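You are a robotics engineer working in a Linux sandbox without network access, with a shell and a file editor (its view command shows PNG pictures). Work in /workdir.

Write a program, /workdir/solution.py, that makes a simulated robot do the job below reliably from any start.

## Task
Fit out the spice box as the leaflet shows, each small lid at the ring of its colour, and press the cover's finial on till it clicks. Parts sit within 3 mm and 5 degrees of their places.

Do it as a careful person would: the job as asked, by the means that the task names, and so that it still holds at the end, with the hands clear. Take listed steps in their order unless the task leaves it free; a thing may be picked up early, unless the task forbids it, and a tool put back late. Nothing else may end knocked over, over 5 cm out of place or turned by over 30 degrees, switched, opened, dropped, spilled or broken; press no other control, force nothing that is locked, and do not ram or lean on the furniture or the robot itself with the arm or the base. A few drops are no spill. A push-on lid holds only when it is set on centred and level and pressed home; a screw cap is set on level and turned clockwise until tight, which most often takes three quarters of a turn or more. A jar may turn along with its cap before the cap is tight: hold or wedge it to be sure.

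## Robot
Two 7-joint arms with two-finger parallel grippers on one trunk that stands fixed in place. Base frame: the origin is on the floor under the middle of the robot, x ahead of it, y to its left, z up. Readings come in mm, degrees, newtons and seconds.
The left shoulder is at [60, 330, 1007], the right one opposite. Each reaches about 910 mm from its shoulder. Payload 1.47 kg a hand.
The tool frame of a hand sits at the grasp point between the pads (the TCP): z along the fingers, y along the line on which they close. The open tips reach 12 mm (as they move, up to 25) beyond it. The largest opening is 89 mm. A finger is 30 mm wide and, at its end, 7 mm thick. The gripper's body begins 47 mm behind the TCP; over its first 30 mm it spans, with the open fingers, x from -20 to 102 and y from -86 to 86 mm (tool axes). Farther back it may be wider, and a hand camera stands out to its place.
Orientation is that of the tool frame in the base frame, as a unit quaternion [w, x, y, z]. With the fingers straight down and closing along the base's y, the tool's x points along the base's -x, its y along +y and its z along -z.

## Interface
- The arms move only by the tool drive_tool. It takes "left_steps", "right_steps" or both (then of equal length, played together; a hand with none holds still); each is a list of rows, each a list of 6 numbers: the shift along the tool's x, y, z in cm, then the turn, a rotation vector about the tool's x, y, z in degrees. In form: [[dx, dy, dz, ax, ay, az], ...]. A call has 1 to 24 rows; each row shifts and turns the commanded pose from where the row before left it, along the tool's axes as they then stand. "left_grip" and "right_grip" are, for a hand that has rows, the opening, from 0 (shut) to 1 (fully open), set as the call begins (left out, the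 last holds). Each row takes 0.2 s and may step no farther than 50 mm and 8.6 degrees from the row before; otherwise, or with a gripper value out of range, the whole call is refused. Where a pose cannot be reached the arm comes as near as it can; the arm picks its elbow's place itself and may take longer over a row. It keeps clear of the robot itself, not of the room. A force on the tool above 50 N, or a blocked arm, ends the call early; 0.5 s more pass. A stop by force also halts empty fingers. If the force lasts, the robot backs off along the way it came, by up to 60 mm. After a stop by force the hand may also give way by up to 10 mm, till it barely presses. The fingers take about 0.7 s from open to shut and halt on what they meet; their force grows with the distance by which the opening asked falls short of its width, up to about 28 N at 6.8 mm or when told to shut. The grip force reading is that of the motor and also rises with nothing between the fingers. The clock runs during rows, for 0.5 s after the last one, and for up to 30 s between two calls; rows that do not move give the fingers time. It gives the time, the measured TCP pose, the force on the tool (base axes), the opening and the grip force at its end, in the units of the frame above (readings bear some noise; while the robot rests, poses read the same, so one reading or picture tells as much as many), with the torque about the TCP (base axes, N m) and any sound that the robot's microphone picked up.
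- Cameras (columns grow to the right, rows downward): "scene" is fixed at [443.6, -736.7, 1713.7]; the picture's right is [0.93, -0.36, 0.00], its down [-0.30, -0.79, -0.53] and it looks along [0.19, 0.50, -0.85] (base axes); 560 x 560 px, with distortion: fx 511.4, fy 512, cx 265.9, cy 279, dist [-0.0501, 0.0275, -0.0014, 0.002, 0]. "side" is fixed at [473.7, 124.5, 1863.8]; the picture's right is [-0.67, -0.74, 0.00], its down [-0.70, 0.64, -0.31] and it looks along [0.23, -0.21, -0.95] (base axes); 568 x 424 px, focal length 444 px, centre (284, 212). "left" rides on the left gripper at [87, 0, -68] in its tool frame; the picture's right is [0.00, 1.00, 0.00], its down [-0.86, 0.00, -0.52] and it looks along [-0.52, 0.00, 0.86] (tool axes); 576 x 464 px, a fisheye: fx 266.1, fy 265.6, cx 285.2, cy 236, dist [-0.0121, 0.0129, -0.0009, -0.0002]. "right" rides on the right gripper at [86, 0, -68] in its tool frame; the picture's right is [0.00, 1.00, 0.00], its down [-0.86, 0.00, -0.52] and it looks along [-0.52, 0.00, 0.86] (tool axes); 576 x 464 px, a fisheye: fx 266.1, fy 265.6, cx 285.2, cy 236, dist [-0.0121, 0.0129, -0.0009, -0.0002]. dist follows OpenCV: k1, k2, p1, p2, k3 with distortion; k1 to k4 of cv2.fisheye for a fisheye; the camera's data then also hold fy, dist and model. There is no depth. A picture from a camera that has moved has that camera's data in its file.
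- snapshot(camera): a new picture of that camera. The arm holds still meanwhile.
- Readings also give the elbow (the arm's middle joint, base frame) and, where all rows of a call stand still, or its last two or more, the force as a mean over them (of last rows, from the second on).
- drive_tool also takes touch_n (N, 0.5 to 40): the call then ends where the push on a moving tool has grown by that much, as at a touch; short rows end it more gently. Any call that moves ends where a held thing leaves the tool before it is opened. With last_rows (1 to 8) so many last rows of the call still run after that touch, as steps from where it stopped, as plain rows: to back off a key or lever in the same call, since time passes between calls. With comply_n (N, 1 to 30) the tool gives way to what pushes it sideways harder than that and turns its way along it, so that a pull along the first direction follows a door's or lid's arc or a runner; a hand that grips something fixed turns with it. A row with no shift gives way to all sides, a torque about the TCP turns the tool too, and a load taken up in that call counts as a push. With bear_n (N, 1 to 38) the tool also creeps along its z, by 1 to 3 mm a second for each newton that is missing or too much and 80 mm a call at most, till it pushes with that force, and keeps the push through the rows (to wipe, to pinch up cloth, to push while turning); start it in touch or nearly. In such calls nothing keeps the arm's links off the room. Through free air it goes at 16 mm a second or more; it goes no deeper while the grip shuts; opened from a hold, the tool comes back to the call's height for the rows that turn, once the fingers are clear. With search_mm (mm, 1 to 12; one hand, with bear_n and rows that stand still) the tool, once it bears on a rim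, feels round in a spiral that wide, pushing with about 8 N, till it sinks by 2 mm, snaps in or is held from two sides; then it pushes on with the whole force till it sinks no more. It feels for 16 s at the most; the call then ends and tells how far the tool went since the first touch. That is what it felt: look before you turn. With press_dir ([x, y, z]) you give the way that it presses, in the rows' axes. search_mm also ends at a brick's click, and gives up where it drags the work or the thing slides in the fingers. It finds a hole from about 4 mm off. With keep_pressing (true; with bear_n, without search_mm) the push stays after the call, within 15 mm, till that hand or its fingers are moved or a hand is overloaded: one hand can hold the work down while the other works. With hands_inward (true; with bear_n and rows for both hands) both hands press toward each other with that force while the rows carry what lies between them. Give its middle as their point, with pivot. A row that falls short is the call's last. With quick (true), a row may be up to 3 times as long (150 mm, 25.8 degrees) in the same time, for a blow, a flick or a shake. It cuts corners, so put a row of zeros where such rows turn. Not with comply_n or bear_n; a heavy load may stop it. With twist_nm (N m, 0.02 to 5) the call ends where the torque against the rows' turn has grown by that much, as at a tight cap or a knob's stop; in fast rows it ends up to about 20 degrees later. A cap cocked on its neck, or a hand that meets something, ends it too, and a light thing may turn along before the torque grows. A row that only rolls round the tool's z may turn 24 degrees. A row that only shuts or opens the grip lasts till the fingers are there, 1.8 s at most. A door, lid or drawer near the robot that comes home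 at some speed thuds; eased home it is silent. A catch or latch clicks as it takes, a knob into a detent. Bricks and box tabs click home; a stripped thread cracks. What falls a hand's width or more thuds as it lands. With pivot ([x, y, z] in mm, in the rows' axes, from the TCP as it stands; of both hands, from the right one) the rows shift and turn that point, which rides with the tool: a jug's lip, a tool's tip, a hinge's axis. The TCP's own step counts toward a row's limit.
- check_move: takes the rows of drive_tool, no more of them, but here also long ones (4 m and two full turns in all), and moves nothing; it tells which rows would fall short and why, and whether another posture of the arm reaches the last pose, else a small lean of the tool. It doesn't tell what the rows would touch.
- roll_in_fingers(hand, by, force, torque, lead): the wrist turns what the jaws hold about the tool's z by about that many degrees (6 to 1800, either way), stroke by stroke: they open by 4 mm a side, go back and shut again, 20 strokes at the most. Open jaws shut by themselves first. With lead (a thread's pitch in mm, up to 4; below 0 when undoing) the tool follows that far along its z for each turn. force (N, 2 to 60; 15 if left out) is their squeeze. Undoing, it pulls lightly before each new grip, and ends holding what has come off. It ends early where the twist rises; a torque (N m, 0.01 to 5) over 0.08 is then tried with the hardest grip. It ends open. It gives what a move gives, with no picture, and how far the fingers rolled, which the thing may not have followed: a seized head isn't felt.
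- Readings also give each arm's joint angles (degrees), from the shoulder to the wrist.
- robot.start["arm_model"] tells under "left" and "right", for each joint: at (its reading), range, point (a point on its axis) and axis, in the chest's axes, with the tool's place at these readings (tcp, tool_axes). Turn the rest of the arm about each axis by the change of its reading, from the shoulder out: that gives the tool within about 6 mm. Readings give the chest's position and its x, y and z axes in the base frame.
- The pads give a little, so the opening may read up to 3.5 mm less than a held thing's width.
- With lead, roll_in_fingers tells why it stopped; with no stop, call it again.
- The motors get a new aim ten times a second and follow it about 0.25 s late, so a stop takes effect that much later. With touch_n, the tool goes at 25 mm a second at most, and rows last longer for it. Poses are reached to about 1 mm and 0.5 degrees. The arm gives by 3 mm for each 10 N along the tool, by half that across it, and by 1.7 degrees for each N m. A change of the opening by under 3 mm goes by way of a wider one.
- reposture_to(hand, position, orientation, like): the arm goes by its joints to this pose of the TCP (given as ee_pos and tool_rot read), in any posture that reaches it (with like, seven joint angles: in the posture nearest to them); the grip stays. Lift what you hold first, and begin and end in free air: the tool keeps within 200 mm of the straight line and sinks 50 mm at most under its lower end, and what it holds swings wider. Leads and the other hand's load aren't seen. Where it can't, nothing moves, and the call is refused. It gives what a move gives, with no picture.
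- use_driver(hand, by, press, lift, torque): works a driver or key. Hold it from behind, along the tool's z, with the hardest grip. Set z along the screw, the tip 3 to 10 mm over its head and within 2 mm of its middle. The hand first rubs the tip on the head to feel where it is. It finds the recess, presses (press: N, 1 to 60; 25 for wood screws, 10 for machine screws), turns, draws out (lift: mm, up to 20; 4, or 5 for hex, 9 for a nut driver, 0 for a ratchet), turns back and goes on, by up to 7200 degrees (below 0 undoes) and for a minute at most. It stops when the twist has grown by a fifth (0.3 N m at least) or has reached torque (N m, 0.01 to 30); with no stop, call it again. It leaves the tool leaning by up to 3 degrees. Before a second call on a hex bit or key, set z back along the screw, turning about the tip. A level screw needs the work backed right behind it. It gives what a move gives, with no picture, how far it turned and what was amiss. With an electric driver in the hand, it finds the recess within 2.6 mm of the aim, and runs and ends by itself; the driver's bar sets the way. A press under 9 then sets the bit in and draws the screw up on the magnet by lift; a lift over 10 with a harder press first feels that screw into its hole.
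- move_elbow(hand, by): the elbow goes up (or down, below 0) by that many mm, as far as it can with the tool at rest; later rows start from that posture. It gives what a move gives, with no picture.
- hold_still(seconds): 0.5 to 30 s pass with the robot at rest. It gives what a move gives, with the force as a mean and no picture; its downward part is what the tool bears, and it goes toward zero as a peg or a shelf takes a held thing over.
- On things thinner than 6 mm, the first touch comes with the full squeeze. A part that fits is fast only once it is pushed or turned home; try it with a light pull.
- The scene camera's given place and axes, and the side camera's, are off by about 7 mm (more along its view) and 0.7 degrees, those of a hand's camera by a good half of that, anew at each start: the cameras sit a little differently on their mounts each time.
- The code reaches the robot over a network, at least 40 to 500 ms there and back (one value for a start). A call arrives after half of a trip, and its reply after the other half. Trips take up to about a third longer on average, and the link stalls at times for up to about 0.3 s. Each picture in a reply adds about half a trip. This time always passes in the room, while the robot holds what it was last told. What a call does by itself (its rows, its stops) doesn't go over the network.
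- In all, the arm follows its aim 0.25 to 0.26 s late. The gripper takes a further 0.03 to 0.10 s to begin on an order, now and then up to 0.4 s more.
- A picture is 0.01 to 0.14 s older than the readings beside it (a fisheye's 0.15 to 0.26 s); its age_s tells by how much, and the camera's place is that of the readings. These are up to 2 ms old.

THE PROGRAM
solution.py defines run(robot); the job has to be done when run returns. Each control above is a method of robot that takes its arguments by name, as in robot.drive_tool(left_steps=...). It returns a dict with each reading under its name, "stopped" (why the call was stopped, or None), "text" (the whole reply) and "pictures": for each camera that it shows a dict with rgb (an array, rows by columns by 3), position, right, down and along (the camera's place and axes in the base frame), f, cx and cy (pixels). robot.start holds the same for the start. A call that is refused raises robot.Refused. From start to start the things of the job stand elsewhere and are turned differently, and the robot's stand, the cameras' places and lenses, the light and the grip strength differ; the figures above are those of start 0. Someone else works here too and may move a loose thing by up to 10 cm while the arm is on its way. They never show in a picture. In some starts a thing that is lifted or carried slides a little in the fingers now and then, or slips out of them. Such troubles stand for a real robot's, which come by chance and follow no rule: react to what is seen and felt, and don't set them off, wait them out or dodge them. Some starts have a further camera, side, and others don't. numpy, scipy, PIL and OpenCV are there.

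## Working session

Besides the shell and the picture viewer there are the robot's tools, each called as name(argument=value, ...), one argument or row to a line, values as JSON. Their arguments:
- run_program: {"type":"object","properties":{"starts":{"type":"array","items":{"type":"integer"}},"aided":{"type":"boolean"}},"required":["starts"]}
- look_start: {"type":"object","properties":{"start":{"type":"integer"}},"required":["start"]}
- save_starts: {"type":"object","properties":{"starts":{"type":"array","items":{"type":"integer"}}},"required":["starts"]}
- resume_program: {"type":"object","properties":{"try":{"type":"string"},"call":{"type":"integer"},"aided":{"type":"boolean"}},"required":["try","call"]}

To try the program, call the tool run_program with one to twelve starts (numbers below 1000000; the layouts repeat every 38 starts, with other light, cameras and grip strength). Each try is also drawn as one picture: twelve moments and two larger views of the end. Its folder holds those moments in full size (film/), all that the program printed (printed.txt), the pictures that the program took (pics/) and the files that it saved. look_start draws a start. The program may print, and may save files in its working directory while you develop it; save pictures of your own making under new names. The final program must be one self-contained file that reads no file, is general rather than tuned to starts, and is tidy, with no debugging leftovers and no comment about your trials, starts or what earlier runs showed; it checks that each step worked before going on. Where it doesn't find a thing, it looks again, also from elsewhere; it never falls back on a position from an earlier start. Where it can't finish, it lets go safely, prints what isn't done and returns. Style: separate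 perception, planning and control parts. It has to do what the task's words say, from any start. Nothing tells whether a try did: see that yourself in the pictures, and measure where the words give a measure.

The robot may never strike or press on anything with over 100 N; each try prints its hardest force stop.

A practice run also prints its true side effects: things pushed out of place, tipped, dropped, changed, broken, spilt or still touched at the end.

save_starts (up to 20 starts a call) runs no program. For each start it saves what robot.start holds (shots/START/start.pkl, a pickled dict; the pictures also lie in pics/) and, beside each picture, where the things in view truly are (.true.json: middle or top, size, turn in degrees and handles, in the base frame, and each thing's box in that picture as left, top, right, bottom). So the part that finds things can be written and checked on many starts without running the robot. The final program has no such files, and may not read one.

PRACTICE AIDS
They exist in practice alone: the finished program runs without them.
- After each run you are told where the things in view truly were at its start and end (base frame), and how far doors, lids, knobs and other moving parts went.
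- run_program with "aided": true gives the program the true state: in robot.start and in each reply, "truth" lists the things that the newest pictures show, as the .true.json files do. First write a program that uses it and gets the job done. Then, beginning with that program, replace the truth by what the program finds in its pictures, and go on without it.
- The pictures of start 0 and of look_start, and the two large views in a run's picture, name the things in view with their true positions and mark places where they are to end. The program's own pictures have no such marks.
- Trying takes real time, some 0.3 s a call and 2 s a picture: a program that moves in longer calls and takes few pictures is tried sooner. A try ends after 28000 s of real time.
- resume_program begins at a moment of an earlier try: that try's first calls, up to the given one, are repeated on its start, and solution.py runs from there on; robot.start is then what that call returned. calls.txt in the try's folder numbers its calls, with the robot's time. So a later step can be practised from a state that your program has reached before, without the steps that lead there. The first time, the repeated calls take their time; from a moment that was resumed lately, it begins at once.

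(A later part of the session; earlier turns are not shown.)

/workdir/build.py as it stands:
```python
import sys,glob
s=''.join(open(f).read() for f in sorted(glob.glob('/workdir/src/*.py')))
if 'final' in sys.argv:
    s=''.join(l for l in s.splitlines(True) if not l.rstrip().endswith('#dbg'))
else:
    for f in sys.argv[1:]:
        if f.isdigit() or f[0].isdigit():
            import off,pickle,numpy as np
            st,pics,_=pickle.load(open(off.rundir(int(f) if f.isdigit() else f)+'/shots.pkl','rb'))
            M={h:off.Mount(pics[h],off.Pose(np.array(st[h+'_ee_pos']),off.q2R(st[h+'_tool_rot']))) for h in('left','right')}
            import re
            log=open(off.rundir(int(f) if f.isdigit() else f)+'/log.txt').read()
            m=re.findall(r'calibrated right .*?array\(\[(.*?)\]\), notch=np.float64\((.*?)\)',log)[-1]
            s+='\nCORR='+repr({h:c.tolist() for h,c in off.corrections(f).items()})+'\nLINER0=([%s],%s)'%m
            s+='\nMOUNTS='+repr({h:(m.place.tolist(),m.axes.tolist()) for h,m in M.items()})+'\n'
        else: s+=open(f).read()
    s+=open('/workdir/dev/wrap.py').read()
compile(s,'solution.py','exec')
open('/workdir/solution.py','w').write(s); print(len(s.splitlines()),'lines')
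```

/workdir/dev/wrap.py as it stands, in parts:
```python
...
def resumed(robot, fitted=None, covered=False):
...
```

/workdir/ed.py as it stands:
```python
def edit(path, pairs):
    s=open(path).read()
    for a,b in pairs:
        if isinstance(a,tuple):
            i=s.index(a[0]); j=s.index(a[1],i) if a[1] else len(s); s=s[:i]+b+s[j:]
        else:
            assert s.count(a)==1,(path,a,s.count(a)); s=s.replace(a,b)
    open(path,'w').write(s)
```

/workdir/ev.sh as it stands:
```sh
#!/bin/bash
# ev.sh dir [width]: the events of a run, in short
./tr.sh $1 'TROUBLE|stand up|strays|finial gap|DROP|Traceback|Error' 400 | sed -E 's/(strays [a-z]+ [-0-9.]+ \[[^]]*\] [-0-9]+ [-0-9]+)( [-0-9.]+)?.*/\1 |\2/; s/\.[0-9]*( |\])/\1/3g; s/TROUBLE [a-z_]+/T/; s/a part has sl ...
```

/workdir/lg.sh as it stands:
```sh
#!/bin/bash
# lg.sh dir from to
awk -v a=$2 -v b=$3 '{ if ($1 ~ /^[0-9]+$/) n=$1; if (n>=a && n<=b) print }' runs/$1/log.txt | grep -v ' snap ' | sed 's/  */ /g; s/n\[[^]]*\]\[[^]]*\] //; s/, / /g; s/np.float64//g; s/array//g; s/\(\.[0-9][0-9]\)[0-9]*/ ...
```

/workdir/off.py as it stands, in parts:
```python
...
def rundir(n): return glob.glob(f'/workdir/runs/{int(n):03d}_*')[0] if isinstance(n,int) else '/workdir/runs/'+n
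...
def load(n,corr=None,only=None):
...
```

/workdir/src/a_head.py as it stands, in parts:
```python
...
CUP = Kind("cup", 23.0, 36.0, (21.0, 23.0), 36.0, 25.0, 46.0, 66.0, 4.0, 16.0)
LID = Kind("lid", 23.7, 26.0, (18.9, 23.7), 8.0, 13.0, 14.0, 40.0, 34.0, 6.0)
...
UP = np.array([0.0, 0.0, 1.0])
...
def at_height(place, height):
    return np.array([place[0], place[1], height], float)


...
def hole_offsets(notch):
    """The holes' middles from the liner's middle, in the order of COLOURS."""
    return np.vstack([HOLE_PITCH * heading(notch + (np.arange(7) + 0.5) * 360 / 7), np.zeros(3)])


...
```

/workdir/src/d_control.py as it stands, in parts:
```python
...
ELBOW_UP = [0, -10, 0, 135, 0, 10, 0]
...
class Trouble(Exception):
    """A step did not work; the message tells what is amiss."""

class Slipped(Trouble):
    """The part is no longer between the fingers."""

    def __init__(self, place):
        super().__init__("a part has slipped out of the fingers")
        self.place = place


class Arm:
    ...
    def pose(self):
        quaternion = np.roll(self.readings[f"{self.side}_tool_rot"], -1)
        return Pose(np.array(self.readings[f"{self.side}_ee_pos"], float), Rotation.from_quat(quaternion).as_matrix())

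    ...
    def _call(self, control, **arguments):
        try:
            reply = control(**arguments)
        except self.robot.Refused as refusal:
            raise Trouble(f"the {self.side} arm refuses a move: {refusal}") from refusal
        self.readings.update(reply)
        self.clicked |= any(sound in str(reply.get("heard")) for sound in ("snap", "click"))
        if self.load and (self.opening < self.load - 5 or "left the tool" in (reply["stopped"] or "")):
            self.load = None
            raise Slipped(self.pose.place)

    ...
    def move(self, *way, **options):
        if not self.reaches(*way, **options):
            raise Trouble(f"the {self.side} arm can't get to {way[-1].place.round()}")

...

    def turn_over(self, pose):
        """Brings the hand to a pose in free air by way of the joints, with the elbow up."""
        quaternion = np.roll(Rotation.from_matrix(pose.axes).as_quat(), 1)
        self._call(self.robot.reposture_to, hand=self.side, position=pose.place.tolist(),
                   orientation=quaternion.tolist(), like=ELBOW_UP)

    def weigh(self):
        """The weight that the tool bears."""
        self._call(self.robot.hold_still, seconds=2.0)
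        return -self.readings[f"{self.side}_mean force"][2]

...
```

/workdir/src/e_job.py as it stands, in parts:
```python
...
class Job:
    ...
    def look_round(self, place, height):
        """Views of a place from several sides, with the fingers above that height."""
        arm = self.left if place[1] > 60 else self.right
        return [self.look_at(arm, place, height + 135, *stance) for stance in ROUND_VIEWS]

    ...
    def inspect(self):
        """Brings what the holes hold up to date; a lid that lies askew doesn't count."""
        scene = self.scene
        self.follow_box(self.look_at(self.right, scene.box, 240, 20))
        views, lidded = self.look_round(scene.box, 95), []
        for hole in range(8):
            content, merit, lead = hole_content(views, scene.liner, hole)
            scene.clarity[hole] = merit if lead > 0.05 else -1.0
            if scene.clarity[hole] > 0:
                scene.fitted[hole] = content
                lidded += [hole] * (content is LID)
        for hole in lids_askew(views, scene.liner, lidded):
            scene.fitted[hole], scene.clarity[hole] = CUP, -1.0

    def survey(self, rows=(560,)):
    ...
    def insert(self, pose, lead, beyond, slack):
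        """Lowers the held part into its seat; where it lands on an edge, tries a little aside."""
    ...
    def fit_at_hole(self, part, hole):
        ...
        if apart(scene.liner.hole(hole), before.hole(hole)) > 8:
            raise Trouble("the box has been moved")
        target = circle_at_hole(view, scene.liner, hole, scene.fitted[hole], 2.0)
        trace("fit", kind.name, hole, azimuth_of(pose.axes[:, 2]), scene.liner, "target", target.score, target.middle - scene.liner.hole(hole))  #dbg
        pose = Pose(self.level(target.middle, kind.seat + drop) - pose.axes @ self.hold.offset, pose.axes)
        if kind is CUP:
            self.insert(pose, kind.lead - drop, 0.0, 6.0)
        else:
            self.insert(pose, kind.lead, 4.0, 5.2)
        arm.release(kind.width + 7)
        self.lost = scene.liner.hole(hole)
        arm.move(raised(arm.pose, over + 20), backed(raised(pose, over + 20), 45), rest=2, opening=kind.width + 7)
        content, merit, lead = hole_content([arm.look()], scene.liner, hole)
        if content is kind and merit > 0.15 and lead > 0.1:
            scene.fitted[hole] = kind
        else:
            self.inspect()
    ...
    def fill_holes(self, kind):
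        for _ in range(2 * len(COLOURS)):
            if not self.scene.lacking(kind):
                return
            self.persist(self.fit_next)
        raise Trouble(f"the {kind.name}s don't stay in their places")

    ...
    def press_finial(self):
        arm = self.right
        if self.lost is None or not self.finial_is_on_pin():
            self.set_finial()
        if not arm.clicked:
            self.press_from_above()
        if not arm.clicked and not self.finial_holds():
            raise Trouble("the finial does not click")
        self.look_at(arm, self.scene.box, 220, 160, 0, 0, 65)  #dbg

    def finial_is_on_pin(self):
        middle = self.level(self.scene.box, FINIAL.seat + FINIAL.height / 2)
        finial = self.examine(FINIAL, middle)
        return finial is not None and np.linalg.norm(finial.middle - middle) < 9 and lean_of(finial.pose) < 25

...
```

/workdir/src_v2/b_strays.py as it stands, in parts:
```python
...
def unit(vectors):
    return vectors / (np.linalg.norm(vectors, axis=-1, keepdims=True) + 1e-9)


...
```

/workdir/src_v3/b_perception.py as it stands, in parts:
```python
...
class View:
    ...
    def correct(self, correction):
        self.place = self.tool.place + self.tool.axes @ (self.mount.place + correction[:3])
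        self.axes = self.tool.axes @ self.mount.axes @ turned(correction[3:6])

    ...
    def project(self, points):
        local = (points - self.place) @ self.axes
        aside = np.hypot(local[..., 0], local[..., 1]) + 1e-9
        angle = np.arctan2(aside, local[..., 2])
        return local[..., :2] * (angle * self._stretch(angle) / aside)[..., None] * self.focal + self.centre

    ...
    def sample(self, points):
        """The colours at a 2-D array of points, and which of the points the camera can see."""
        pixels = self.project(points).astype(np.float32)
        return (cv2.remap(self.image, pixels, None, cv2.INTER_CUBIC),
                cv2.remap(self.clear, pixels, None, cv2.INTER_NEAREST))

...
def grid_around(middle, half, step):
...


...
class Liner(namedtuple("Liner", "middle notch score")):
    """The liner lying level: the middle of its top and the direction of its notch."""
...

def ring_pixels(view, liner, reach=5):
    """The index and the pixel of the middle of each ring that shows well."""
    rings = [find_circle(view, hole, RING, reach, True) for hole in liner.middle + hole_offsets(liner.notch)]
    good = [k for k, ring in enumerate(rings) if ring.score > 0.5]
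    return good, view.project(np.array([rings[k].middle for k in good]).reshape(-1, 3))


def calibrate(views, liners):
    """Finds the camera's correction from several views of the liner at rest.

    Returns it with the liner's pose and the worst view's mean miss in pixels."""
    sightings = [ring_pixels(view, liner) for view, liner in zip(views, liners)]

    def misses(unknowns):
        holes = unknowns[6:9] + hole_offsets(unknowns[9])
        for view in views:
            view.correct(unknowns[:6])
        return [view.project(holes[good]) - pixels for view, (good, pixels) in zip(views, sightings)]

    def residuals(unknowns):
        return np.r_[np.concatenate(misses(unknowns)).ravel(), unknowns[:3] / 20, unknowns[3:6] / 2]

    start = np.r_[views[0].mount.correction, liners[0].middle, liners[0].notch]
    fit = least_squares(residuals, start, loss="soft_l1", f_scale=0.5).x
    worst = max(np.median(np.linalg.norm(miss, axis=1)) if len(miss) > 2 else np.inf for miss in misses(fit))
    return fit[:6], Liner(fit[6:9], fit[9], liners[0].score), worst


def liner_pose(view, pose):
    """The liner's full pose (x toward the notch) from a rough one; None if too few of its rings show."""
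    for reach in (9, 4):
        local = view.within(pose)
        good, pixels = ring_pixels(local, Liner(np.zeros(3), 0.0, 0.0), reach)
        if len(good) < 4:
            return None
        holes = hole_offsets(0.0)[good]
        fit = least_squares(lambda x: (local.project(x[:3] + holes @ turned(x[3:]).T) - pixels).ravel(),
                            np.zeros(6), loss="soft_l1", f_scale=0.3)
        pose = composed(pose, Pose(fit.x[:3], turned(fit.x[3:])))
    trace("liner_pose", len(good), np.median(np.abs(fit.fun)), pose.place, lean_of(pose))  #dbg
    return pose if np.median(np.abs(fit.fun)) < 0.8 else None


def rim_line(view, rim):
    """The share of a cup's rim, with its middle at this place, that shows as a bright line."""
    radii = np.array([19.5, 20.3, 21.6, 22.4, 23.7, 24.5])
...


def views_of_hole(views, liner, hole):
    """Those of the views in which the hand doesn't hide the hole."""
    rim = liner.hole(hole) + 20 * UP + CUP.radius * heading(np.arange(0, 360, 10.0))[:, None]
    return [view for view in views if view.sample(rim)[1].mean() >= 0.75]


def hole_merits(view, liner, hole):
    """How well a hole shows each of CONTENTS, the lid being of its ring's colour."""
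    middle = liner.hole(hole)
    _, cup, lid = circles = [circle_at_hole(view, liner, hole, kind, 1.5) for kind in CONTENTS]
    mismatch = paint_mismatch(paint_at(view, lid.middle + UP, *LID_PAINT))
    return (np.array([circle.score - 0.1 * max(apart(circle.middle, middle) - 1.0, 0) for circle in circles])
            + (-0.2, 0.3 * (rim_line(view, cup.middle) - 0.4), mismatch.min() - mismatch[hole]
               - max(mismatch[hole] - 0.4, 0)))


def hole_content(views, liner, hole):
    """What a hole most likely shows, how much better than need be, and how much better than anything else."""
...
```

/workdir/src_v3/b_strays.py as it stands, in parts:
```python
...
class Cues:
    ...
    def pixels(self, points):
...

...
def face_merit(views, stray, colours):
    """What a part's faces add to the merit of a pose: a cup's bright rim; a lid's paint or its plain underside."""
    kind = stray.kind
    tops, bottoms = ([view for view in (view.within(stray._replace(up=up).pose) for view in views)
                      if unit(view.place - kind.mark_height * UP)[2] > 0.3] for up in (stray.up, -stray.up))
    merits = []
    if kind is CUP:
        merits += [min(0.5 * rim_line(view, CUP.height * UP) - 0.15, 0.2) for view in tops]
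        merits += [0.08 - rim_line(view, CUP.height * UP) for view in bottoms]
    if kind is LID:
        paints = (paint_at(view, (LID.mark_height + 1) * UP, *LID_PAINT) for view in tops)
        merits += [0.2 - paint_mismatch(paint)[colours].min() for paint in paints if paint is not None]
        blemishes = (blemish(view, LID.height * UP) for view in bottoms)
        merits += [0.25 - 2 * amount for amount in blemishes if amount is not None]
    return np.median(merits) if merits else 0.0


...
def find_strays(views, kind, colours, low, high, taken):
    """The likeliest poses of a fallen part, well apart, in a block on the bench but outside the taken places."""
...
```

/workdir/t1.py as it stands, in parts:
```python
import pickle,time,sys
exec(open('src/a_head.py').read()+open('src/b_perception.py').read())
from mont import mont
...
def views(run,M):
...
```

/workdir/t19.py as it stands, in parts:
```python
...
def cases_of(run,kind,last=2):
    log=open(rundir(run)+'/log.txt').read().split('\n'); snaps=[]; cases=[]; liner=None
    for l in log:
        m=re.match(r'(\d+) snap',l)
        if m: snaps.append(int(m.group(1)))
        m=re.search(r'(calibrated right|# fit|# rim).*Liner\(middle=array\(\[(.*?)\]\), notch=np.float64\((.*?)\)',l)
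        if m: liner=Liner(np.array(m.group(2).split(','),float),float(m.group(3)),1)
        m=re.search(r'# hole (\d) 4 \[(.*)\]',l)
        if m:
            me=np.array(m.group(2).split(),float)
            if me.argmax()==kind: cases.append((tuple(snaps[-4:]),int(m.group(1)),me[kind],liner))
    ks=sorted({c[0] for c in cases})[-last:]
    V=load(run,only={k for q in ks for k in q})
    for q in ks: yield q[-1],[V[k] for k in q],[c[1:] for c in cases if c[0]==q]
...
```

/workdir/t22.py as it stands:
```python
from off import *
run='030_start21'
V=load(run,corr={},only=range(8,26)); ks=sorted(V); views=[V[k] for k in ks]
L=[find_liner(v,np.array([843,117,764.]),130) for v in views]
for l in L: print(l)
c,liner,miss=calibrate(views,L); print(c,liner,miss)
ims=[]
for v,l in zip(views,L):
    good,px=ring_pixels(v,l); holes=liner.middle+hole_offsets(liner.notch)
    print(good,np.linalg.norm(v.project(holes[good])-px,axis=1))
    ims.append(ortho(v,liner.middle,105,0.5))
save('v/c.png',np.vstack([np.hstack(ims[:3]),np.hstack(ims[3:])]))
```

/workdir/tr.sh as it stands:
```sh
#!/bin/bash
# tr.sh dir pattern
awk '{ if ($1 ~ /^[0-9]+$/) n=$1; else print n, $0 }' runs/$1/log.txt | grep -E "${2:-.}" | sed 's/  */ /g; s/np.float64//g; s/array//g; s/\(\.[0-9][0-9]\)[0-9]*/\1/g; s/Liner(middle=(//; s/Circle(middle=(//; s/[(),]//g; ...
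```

```bash
cd /workdir && python3 - <<'E'
from ed import edit
edit('src/b_perception.py',[
(("def calibrate(views, liners):","def liner_pose("),'''def calibrate(views, liners):
    """Finds the camera's correction from several views of the liner at rest.

    Returns it with the liner's pose and the worst view's usual miss in pixels."""
    def misses(unknowns):
        holes = unknowns[6:9] + hole_offsets(unknowns[9])
        for view in views:
            view.correct(unknowns[:6])
        return [view.project(holes[good]) - pixels for view, (good, pixels) in zip(views, sightings)]

    def residuals(unknowns):
        return np.r_[np.concatenate(misses(unknowns)).ravel(), unknowns[:3] / 20, unknowns[3:6] / 2]

    fit = np.r_[views[0].mount.correction, liners[0].middle, liners[0].notch]
    for reach in (5, 3, 2):
        sightings = [ring_pixels(view, liner, reach) for view, liner in zip(views, liners)]
        fit = least_squares(residuals, fit, loss="soft_l1", f_scale=0.5).x
        worst = max(np.median(np.linalg.norm(miss, axis=1)) if len(miss) > 2 else np.inf for miss in misses(fit))
        liners = [Liner(fit[6:9], fit[9], liners[0].score)] * len(views)
    return fit[:6], liners[0], worst


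'''),
("def ring_pixels(view, liner, reach=5):","def ring_pixels(view, liner, reach):"),
('''def views_of_hole(views, liner, hole):''','''def smoothness(view, rim):
    """How much the disc within a cup's rim looks like its smooth underside (0..1), not like its hollow."""
    grid = grid_around(rim, 19, 1.0)
    colours, seen = view.sample(grid)
    inside = (np.linalg.norm(grid - rim, axis=-1) < 18.5) & (seen > 0)
    if inside.sum() < 600:
        return 0.0
    light = np.log(cv2.GaussianBlur(np.abs(colours).mean(-1), (0, 0), 1.0) + 10.0)[inside]
    x, y, _ = (grid - rim)[inside].T
    shading = np.column_stack([np.ones_like(x), x, y, x * x, x * y, y * y])
    roughness = np.std(light - shading @ np.linalg.lstsq(shading, light, rcond=None)[0])
    return np.interp(roughness, (0.02, 0.045), (1.0, 0.0))


def views_of_hole(views, liner, hole):'''),
('''            + (-0.2, 0.3 * (rim_line(view, cup.middle) - 0.4), mismatch.min() - mismatch[hole]
               - max(mismatch[hole] - 0.4, 0)))
''','''            + (-0.2, 0.3 * (rim_line(view, cup.middle) - 0.4) - 0.4 * smoothness(view, cup.middle),
               mismatch.min() - mismatch[hole] - max(mismatch[hole] - 0.4, 0)))
'''),
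])
edit('src/b_strays.py',[
('''        merits += [min(0.5 * rim_line(view, CUP.height * UP) - 0.15, 0.2) for view in tops]
        merits += [0.08 - rim_line(view, CUP.height * UP) for view in bottoms]
''','''        rim = CUP.height * UP
        merits += [min(0.5 * rim_line(view, rim) - 0.15, 0.2) * (unit(view.place - rim)[2] > 0.6)
                   - 0.4 * smoothness(view, rim) for view in tops]
        merits += [0.4 * smoothness(view, rim) - 0.3 for view in bottoms]
'''),
("a cup's bright rim; a lid's paint or its plain underside.","a cup's bright rim, a lid's paint, their plain undersides."),
])
edit('src/d_control.py',[
('''class Slipped(Trouble):''','''class Refusal(Trouble):
    """The robot would not make a move."""


class Slipped(Trouble):'''),
('raise Trouble(f"the {self.side} arm refuses','raise Refusal(f"the {self.side} arm refuses'),
(('    def turn_over(self','    def weigh('),'''    def turn_over(self, pose):
        """Brings the hand to a pose in free air by way of the joints, with the elbow up, if there is a way."""
        quaternion = np.roll(Rotation.from_matrix(pose.axes).as_quat(), 1)
        with contextlib.suppress(Refusal):
            self._call(self.robot.reposture_to, hand=self.side, position=pose.place.tolist(),
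                       orientation=quaternion.tolist(), like=ELBOW_UP)

'''),
])
edit('src/e_job.py',[
("self.insert(pose, kind.lead, 4.0, 5.2)","self.insert(pose, kind.lead, 4.0, 12.0)    # a lid that hangs lower in the fingers is home sooner"),
("if self.lost is None or not self.finial_is_on_pin():","if not arm.clicked and (self.lost is None or not self.finial_is_on_pin()):"),
])
E
python3 t22.py | tail -7; cat > t25.py <<'E'
from off import *
cases=[('030_start14',533,(676,69,764),15),('030_start14',517,(640,50,0),120),('030_start14',593,(619,74,758),15),('030_start14',771,(771,-150,762),15),('030_start14',301,(707,-68,0),120),('026_start7',552,(732,-202,771),15),('026_start11',826,(727,-204,774),15),('026_start11',687,(701,-150,771),15),('030_start14',724,(667,323,758),15)]
for run,a,m,h in cases:
    allk=[s[0] for s in pickle.load(open(rundir(run)+'/shots.pkl','rb'))[2]]
    ka=[k for k in allk if k<=a][-4:]
    V=load(run,only=ka); m=np.array(m,float)
    print(run,a,end=' '); t=time.time()
    find_strays([V[k] for k in ka],CUP,[],at_height(m-h,740),m+15 if h==15 else at_height(m+h,810),[])
V=load('030_start14',only=(762,765,768,771)); L=Liner(np.array([771.4,-149.9,760.23]),0.6,1)
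for h in range(8): hole_content(list(V.values()),L,h)
E
python3 t25.py 2>&1 | sed 's/np.float64//g; s/array//g; s/[(),]//g; s/  */ /g' | cut -c1-200
python3 - <<'E'
import re,glob,numpy as np
J=[]
for d in sorted(glob.glob('runs/030*')):
    for l in open(d+'/log.txt'):
        m=re.match(r'(\d+) [\d.]+ ([lr]) (\d+) .*touch_n.* o ([\d.]+) ([\d.]+) \[([-\d ]+)\]',l)
        if m and m.group(2)=='r': J.append(list(map(int,m.group(6).split())))
J=np.abs(np.array(J)); print(len(J)); print(np.percentile(J,(50,80,90,95,99,100),axis=0).round())
E
```

```text
Liner(middle=array([845., 116., 764.]), notch=np.float64(10.5), score=0.5920488834381104)
Liner(middle=array([846., 106., 764.]), notch=np.float64(10.5), score=0.6120919585227966)
Liner(middle=array([842., 120., 764.]), notch=np.float64(12.0), score=0.6234449148178101)
Liner(middle=array([842., 117., 764.]), notch=np.float64(10.5), score=0.7142454385757446)
Liner(middle=array([839., 114., 764.]), notch=np.float64(10.5), score=0.598091721534729)
Liner(middle=array([848., 124., 764.]), notch=np.float64(10.5), score=0.6068900227546692)
[ 6.58 -0.5  -3.66 -0.27 -0.26  0.35] Liner(middle=array([849.62, 116.33, 756.27]), notch=np.float64(10.598728801387091), score=0.5920488834381104) 0.23789264761369144
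030_start14 533 # strays cup 0.52 [676. 71. 764.] 87 114 0.29 [677. 71. 763.] 94 -147 0.27 [676. 71. 764.] 93 -66 0.26 [679. 70. 770.] 56 21
030_start14 517 # strays cup 0.83 [583. 160. 759.] 2 -78 0.41 [676. 70. 763.] 91 -67 0.4 [666. 71. 780.] 71 26 0.38 [583. 160. 759.] 177 91
030_start14 593 # strays cup 0.71 [618. 75. 757.] 179 11 0.45 [621. 72. 763.] 162 -45 0.36 [614. 72. 766.] 158 -141 0.3 [624. 78. 768.] 151 27
030_start14 771 # strays cup 0.66 [ 770. -152. 761.] 175 -119 0.57 [ 775. -149. 764.] 161 18 0.34 [ 774. -154. 766.] 144 -43 0.31 [ 772. -148. 777.] 58 51
030_start14 301 # strays cup 0.74 [786. -83. 762.] 4 -66 0.63 [ 833. -120. 763.] 3 175 0.54 [ 831. -178. 764.] 2 -48 0.39 [ 703. -150. 767.] 44 -78
026_start7 552 # strays cup 0.61 [ 732. -202. 771.] 35 21 0.31 [ 732. -202. 771.] 142 -160 0.28 [ 729. -207. 774.] 61 -123 0.26 [ 724. -198. 779.] 79 97
026_start11 826 # strays cup 0.56 [ 728. -203. 772.] 47 95 0.28 [ 728. -204. 771.] 129 -86 0.26 [ 713. -198. 774.] 83 -147 0.25 [ 719. -205. 779.] 84 -145
026_start11 687 # strays cup 0.8 [ 701. -150. 772.] 37 90 0.32 [ 700. -158. 772.] 55 84 0.32 [ 692. -153. 777.] 84 174 0.32 [ 701. -149. 771.] 142 -93
030_start14 724 # strays cup 0.85 [668. 323. 759.] 2 -142 0.44 [668. 318. 764.] 17 107 0.4 [667. 322. 760.] 179 22 0.36 [671. 329. 764.] 24 -116
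 # hole 0 4 [ 0.22 0.93 -0.14]
 # hole 1 4 [ 0.34 0.98 -0.09]
 # hole 2 4 [ 0.42 0.91 -0.29]
 # hole 3 4 [0.3 0.93 0.02]
 # hole 4 4 [ 0.34 0.83 -0.55]
 # hole 5 4 [ 0.24 0.8 -0.75]
 # hole 6 4 [0.29 0.88 0.39]
 # hole 7 4 [0.45 0.17 0.31]
346
[[ 17.  43.   4.  98.  13.   8.  12.]
 [ 30.  54.  13. 122.  34.  19.  29.]
 [ 39.  59.  19. 132.  40.  25.  38.]
 [ 42.  68.  32. 141.  46.  27.  45.]
 [ 49.  76.  47. 146.  56.  32.  60.]
 [123.  81. 163. 149.  75.  55.  96.]]Traceback (most recent call last):
  File "/workdir/t22.py", line 9, in <module>
    good,px=ring_pixels(v,l); holes=liner.middle+hole_offsets(liner.notch)
            ~~~~~~~~~~~^^^^^
TypeError: ring_pixels() missing 1 required positional argument: 'reach'
```

```bash
cd /workdir && python3 - <<'E'
from ed import edit
edit('src/b_strays.py',[
('''        merits += [min(0.5 * rim_line(view, rim) - 0.15, 0.2) * (unit(view.place - rim)[2] > 0.6)
''','''        merits += [(min(0.5 * rim_line(view, rim) - 0.15, 0.2) if unit(view.place - rim)[2] > 0.6 else 0.1)
'''),])
import re,glob,numpy as np
for d in sorted(glob.glob('runs/030*')):
    out=[]
    for l in open(d+'/log.txt'):
        m=re.match(r'(\d+) [\d.]+ ([lr]) (\d+) .* o ([\d.]+) ([\d.]+) \[([-\d ]+)\]',l)
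        if m:
            j=list(map(int,m.group(6).split()))
            if abs(j[2])>60 and int(m.group(1))>4: out.append(m.group(1)+m.group(2)+':%d'%j[2])
    print(d[5:],len(out),*out[:4],'..',*out[-2:])
E
```

```text
030_start14 17 77r:-61 401r:-118 431r:74 520l:75 .. 1042r:-69 1125r:62
030_start15 2 23l:63 81r:-63 .. 23l:63 81r:-63
030_start16 3 23l:64 84r:-63 211r:82 .. 84r:-63 211r:82
030_start17 4 23l:63 367r:-62 575r:-126 576r:-145 .. 575r:-126 576r:-145
030_start18 6 41l:62 81r:-66 85r:-69 456r:-119 .. 459r:-135 460r:-110
030_start19 3 23l:62 251r:-111 587r:-69 .. 251r:-111 587r:-69
030_start20 4 23l:63 115r:-120 118r:-128 119r:-108 .. 118r:-128 119r:-108
030_start21 2 26l:61 159l:135 .. 26l:61 159l:135
```

```bash
cd /workdir && ./lg.sh 030_start20 108 124 150; ./lg.sh 030_start18 450 462 150; ./lg.sh 030_start17 569 579 150
```

```text
109 177.3 r 6 {'grip': 1.0} [530.6 -210.7 899.4] F [-0.8 0.1 -0.5] o 88.8 0.0 [ 62 -6 -54 149 -39 0 30] 
112 180.8 r 6 {'grip': 1.0} [525.5 -379.0 899.7] F [0.1 -0.5 -0.2] o 88.8 0.1 [ 40 -10 -55 150 -56 2 44] 
115 184.5 r 6 {'grip': 1.0} [529.0 -546.5 899.0] F [0.3 -0.2 0.4] o 88.8 0.1 [ 91 -3 -120 144 -25 -1 20] 
 # part lid [ 588. -579.] 0.9 ('blue' ([0.04 0.63]))
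 # part lid [ 578. -481.] 0.88 ('red' ([0.04 0.28]))
 # part lid [ 661. -299.] 0.86 ('black' ([0.12 0.69]))
 # part lid [ 683. -579.] 0.85 ('orange' ([0.03 0.29]))
 # part lid [ 663. -363.] 0.85 ('white' ([0.16 0.43]))
 # part cup [597. 10.] 0.85 
 # part lid [ 643. -199.] 0.85 ('yellow' ([0.01 0.34]))
 # part lid [ 652. -458.] 0.84 ('green' ([0.04 0.79]))
 # part lid [ 598. -307.] 0.84 ('purple' ([0.07 0.66]))
 # part cup [663. -3.] 0.81 
 # part cup [596. 78.] 0.81 
 # part cup [584. 239.] 0.81 
 # part cup [663. 77.] 0.8 
 # part cup [658. 254.] 0.79 
 # part cup [650. 164.] 0.78 
 # part cup [571. 156.] 0.76 
 # part cover [ 805. -388.] 0.34 
 # part finial [ 655. -108.] 0.21 
118 196.0 r 16 {'grip': 0.74} [624.6 -23.9 829.4] F [0.0 -0.6 0.5] o 66.0 0.1 [ 157 -46 -128 110 -108 20 79] 
119 197.8 r 6 {'grip': 0.74} [564.9 -58.6 941.1] F [-0.6 1.2 0.1] o 66.0 0.0 [ 133 -21 -108 128 -78 11 60] 
120 200.9 r 0 [563.0 -57.2 941.3] F [0.7 0.6 0.3] o 66.0 0.0 [ 19 5 7 136 -15 -4 13] 
121 202.9 r 7 [623.0 -23.2 827.3] F [0.4 -0.2 1.3] o 66.0 0.0 [ 31 31 -6 122 -16 -15 16] 
 # pick cup Circle(middle=([661.72 -2.7  775.59]) score=0.84) [-1.28 0.3 36. ] 42 28.46
124 205.6 r 2 [658.2 -5.9 810.1] F [-0.9 -0.7 -0.4] o 66.0 0.0 [ 29 39 -4 112 -16 -13 16] 
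450 832.7 r 6 {'grip': 1.0} [527.0 -208.5 900.3] F [-0.4 0.9 -0.9] o 89.0 0.1 [ 62 -7 -56 149 -44 0 34] 
453 837.2 r 6 {'grip': 1.0} [526.3 -375.0 898.4] F [0.9 0.4 -0.5] o 89.0 0.1 [ 40 -9 -54 150 -54 2 44] 
456 842.0 r 6 {'grip': 1.0} [532.2 -545.6 900.0] F [0.8 -0.9 -0.4] o 89.0 0.0 [ 90 -3 -119 143 -28 0 22] 
 # part cover [ 877. -366.] 0.37 
 # part finial [ 591. -148.] 0.23 
459 851.9 r 12 {'grip': 1.0} [684.1 -161.4 871.5] F [0.4 0.2 -0.1] o 89.0 0.1 [ 151 -35 -135 110 -69 18 50] 
460 853.6 r 4 {'grip': 1.0} [615.2 -179.0 942.9] F [-0.4 -1.1 -0.3] o 89.0 0.0 [ 124 -17 -110 127 -48 16 36] 
461 856.9 r 0 [614.4 -178.7 941.8] F [-1.2 0.2 0.8] o 89.0 0.0 [ 18 5 -3 131 0 9 0] 
462 858.8 r 5 [683.6 -159.1 874.9] F [-0.3 -0.4 -0.3] o 89.0 0.0 [ 14 24 1 117 -2 4 2] 
569 1013.2 r 6 {'bear_n': 10} [766.7 -150.6 863.0] F [-4.1 -2.2 8.5] o 26.8 27.0 [ -5 41 20 94 -46 11 33] {'heard': 'snap'}
 ['heard: snap']
 # finial gap [-0.52 -0.1 -0.41] True
570 1015.3 r 1 {'grip': 0.56} [766.6 -150.6 862.8] F [-0.2 0.5 -0.4] o 50.0 0.0 [ -5 41 20 94 -46 10 34] 
571 1016.5 r 2 [766.1 -149.4 901.4] F [0.5 0.7 -0.1] o 50.0 0.0 [ -8 38 24 94 -42 15 30] 
572 1019.2 r 8 {'grip': 1.0} [641.1 -183.5 851.1] F [0.1 0.1 -0.1] o 88.7 0.0 [ 54 49 -48 134 -13 -59 40] 
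575 1025.3 r 13 {'grip': 1.0} [471.4 -481.5 1020.3] F [0.2 0.3 -0.4] o 88.7 0.0 [ 86 18 -126 121 -138 -43 132] 
576 1026.7 r 3 {'grip': 1.0} [406.7 -457.4 1019.0] F [-0.4 -0.5 0.0] o 88.7 0.1 [ 98 31 -145 135 -131 -49 122] 
577 1031.0 r 0 [403.9 -456.0 1019.8] F [-0.7 -0.2 -0.2] o 88.7 0.0 [-20 -48 -2 161 5 32 -10] 
578 1032.6 r 4 [470.8 -480.1 1020.6] F [-0.3 -0.6 0.1] o 88.7 0.1 [-19 -30 -2 150 5 25 -9] 
579 1034.0 l 3 {'grip': 1.0} [429.6 519.6 1019.6] F [-0.4 -0.7 1.2] o 88.8 0.0 [ 0 -39 -29 153 -27 29 11] 
```

```bash
cd /workdir && sed -n '755,758p' runs/030_start14/calls.txt | cut -c1-150; ./lg.sh 030_start14 752 758 120; cat > dev/x11.py <<'E'


def run(robot):
    job = resumed(robot, "cccccccc")
    job.fill_holes(CUP)
    job.inspect()
    job.fill_holes(CUP)
    job.look_round(job.scene.box, 95)
    print([k and k.name for k in job.scene.fitted], job.scene.clarity)
E
python3 - <<'E'
from ed import edit
edit('/workdir/src/e_job.py',[("""                lidded += [hole] * (content is LID)
""","""                lidded += [hole] * (content is LID)
            elif scene.fitted[hole] is CUP and content is None:
                scene.fitted[hole] = None
""")])
E
python3 build.py 030_start14 dev/x11.py
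```

```text
755 1448.6 s hold_still
756 1448.9 s snapshot
757 1450.9 s drive_tool
758 1452.6 s hold_still
752 1443.6 r 5 {'touch_n': 5} [700.2 -150.9 801.6] F [-2.1 -0.3 0.6] o 45.3 21.9 [ 41 46 -40 103 -75 -17 96] 
 # gap 0.0 [-1.16 0.03 0. ]
753 1444.8 r 1 {'grip': 0.6} [701.6 -151.0 801.3] F [0.5 0.3 -0.2] o 53.2 0.0 [ 42 46 -42 103 -73 -19 96] 
754 1447.0 r 7 {'grip': 0.6} [654.5 -154.4 866.9] F [0.3 0.6 0.7] o 53.2 0.1 [ 30 24 -21 115 -85 -3 94] 
 # hole 3 1 [0.49 0.84 0.02]
757 1450.9 r 4 {'grip': 1.0} [724.4 -165.0 874.9] F [0.0 -0.8 0.5] o 88.6 0.0 [ -9 33 23 105 -41 12 30] 
1926 lines
```

```bash
cd /workdir && cat > dev/x11.py <<'E'


def run(robot):
    job = resumed(robot, "ccccccc-")
    job.lost = job.scene.box
    job.fill_holes(CUP)
    job.look_round(job.scene.box, 95)
    print([k and k.name for k in job.scene.fitted], job.scene.clarity)
E
python3 - <<'E'
from ed import edit
edit('/workdir/src/e_job.py',[("""            elif scene.fitted[hole] is CUP and content is None:
                scene.fitted[hole] = None
""","")])
E
python3 build.py 030_start14 dev/x11.py
```

```text
1923 lines
```

resume_program(
  try="030_start14",
  call=757,
  aided=true,
)

```text
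start 14: the program ran to its end; ended at 2930 s after 725 calls; force stops 0; side effects: none; picture: runs/031_start14/film.png
truly, at the start (base frame, mm): spice box middle [770.0, -150.0, 755.0], turned -90.0 degrees; wooden liner middle [849.0, 140.0, 748.0], turned -77.0 degrees; spice cup middle [665.0, 324.0, 758.0], turned -77.0 degrees; white cup lid middle [658.0, -378.0, 753.0], turned -89.0 degrees; spice cup middle [583.0, 160.0, 758.0], turned -84.0 degrees; red cup lid middle [573.0, -466.0, 753.0], turned -102.0 degrees; spice cup middle [576.0, 91.0, 758.0], turned -104.0 degrees; orange cup lid middle [667.0, -523.0, 753.0], turned -94.0 degrees; spice cup middle [584.0, 10.0, 758.0], turned -110.0 degrees; yellow cup lid middle [568.0, -293.0, 753.0], turned -99.0 degrees; spice cup middle [569.0, 247.0, 758.0], turned -101.0 degrees; green cup lid middle [654.0, -450.0, 753.0], turned -105.0 degrees; spice cup middle [683.0, 192.0, 758.0], turned -122.0 degrees; blue cup lid middle [576.0, -563.0, 753.0], turned -111.0 degrees; spice cup middle [687.0, 69.0, 758.0], turned -82.0 degrees; purple cup lid middle [576.0, -366.0, 753.0], turned -70.0 degrees
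truly, at the end (base frame, mm): spice box middle [770.0, -150.0, 755.0], turned -90.0 degrees; wooden liner middle [770.0, -150.0, 752.0], turned -90.0 degrees; spice cup middle [703.0, -150.0, 762.0], turned 71.0 degrees; white cup lid middle [658.0, -378.0, 753.0], turned -89.0 degrees; spice cup middle [770.0, -149.0, 762.0], turned -101.0 degrees; red cup lid middle [573.0, -466.0, 753.0], turned -102.0 degrees; spice cup middle [786.0, -216.0, 762.0], turned -137.0 degrees; orange cup lid middle [667.0, -523.0, 753.0], turned -94.0 degrees; spice cup middle [786.0, -83.0, 762.0], turned -136.0 degrees; yellow cup lid middle [568.0, -293.0, 753.0], turned -99.0 degrees; spice cup middle [729.0, -203.0, 762.0], turned -136.0 degrees; green cup lid middle [654.0, -450.0, 753.0], turned -105.0 degrees; spice cup middle [728.0, -96.0, 762.0], turned -142.0 degrees; blue cup lid middle [576.0, -563.0, 753.0], turned -111.0 degrees; spice cup middle [832.0, -179.0, 762.0], turned -74.0 degrees; spice cup middle [832.0, -120.0, 762.0], turned -86.0 degrees
['cup', 'cup', 'cup', 'cup', 'cup', 'cup', 'cup', 'cup'] [np.float64(0.411044493118922), np.float64(0.47409661988417295), np.float64(0.2575482934713364), np.float64(0.2244716048240662), np.float64(0.25440629422664646), np.float64(0.31134406606356313), np.float64(0.3644709644714992), np.float64(0.3167581486701966)]
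real 1710 cpu 348 clock 2929.8 calls 725
```

```bash
cd /workdir; ./ev.sh 031_start14 150 | head -70; python3 - <<'E'
import pickle
sh=pickle.load(open('runs/031_start14/shots.pkl','rb'))[2]
last=None
for k,c,p,tcp,o,t in sh:
    odd=[(x['centre'],x['tilt']) for x in t[0] or [] if x['name']=='spice cup' and x.get('tilt',0)>5 and x['centre'][2]<790]
    if odd and odd!=last: print(k,odd); last=odd
E
```

```text
48 strays cup 0.76 [552. 264 759] 2 -142 | 0.39
60 strays cup 0.83 [684. 194 759] 2 -131 | 0.4
73 strays cup 0.82 [726. -97 769] 18 -148 | 0.53
88 strays cup 0.67 [727. -99 769] 18 -169 | 0.54
88 stand up cup [726.64 -99.1 768] 17 -169 0 right cost 4 w 46 z [0 0 -0] x [0 0 0] spot [615 -84 740] z [-0 -0 -0] x [0 0 -0] left 0.0
146 strays cup 0.85 [615. -84 758] 2 -42 | 0.42
158 strays cup 0.48 [696. -148 768] 51 -99 | 0.48
170 strays cup 0.45 [701. -151 768] 57 -95 | 0.43
182 strays cup 0.48 [728. -96 767] 50 -15 | 0.45
197 strays cup 0.47 [726. -202 768] 53 85 | 0.47
209 strays cup 0.47 [727. -95 768] 40 113 | 0.47
221 strays cup 0.46 [725. -95 768] 53 123 | 0.44
233 strays cup 0.45 [699. -150 767] 59 -21 | 0.45
245 strays cup 0.46 [726. -202 768] 56 100 | 0.44
293 strays cup 0.37 [717. -492 791] 43 9 | 0.36
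305 strays cup 0.27 [730. -502 796] 50 18 | 0.27
317 strays cup 0.3 [766. -569 778] 80 62 | 0.3
329 strays cup 0.33 [736. -509 790] 50 16 | 0.29
341 strays cup 0.38 [568. -442 837] 75 179 | 0.36
353 strays cup 0.3 [554. -458 820] 83 178 | 0.29
365 strays cup 0.3 [683. -305 762] 91 178 | 0.23
377 strays cup 0.33 [684. -239 772] 54 46 | 0.31
389 strays cup 0.49 [722. -97 768] 50 -25 | 0.47
401 strays cup 0.47 [725. -94 770] 59 122 | 0.45
413 strays cup 0.45 [725. -203 767] 50 96 | 0.41
425 strays cup 0.41 [766. -150 768] 53 -23 | 0.37
437 strays cup 0.38 [709. -80 779] 37 -16 | 0.36
449 strays cup 0.44 [722. -97 773] 50 -13 | 0.43
462 strays cup 0.28 [675. 172 789] 52 12 | 0.27
474 strays cup 0.67 [718. 326 765] 89 -26 | 0.5
486 strays cup 0.63 [718. 327 764] 91 -24 | 0.39
486 stand up cup [718.24 326.7 764] 90 -24 0 left cost 7 w 46 z [-0 0 -0] x [0 -0 -0] spot [630 326 740] z [0 -0 -0] x [0 -0 0] left 22.0
492 T slip [720.9 320.4 810] 2501.6
541 strays cup 0.64 [728. 326 764] 90 -25 | 0.45
553 strays cup 0.6 [728. 327 764] 91 -27 | 0.4
553 stand up cup [728.13 326.57 763] 91 -26 0 left cost 7 w 46 z [-0 0 -0] x [0 -0 -0] spot [630 326 740] z [0 -0 -0] x [0 -0 0] left 22.0
616 strays cup 0.85 [624. 331 759] 2 125 | 0.41
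1 [([718.0, 327.0, 763.0], 90), ([726.0, -98.0, 769.0], 17)]
104 [([718.0, 327.0, 763.0], 90)]
498 [([728.0, 326.0, 763.0], 90)]
```

```bash
cd /workdir && sed -i 's/> 0.6 else 0.1)/> 0.6 else 0.06)/' src/b_strays.py && python3 build.py
```

```text
1911 lines
```

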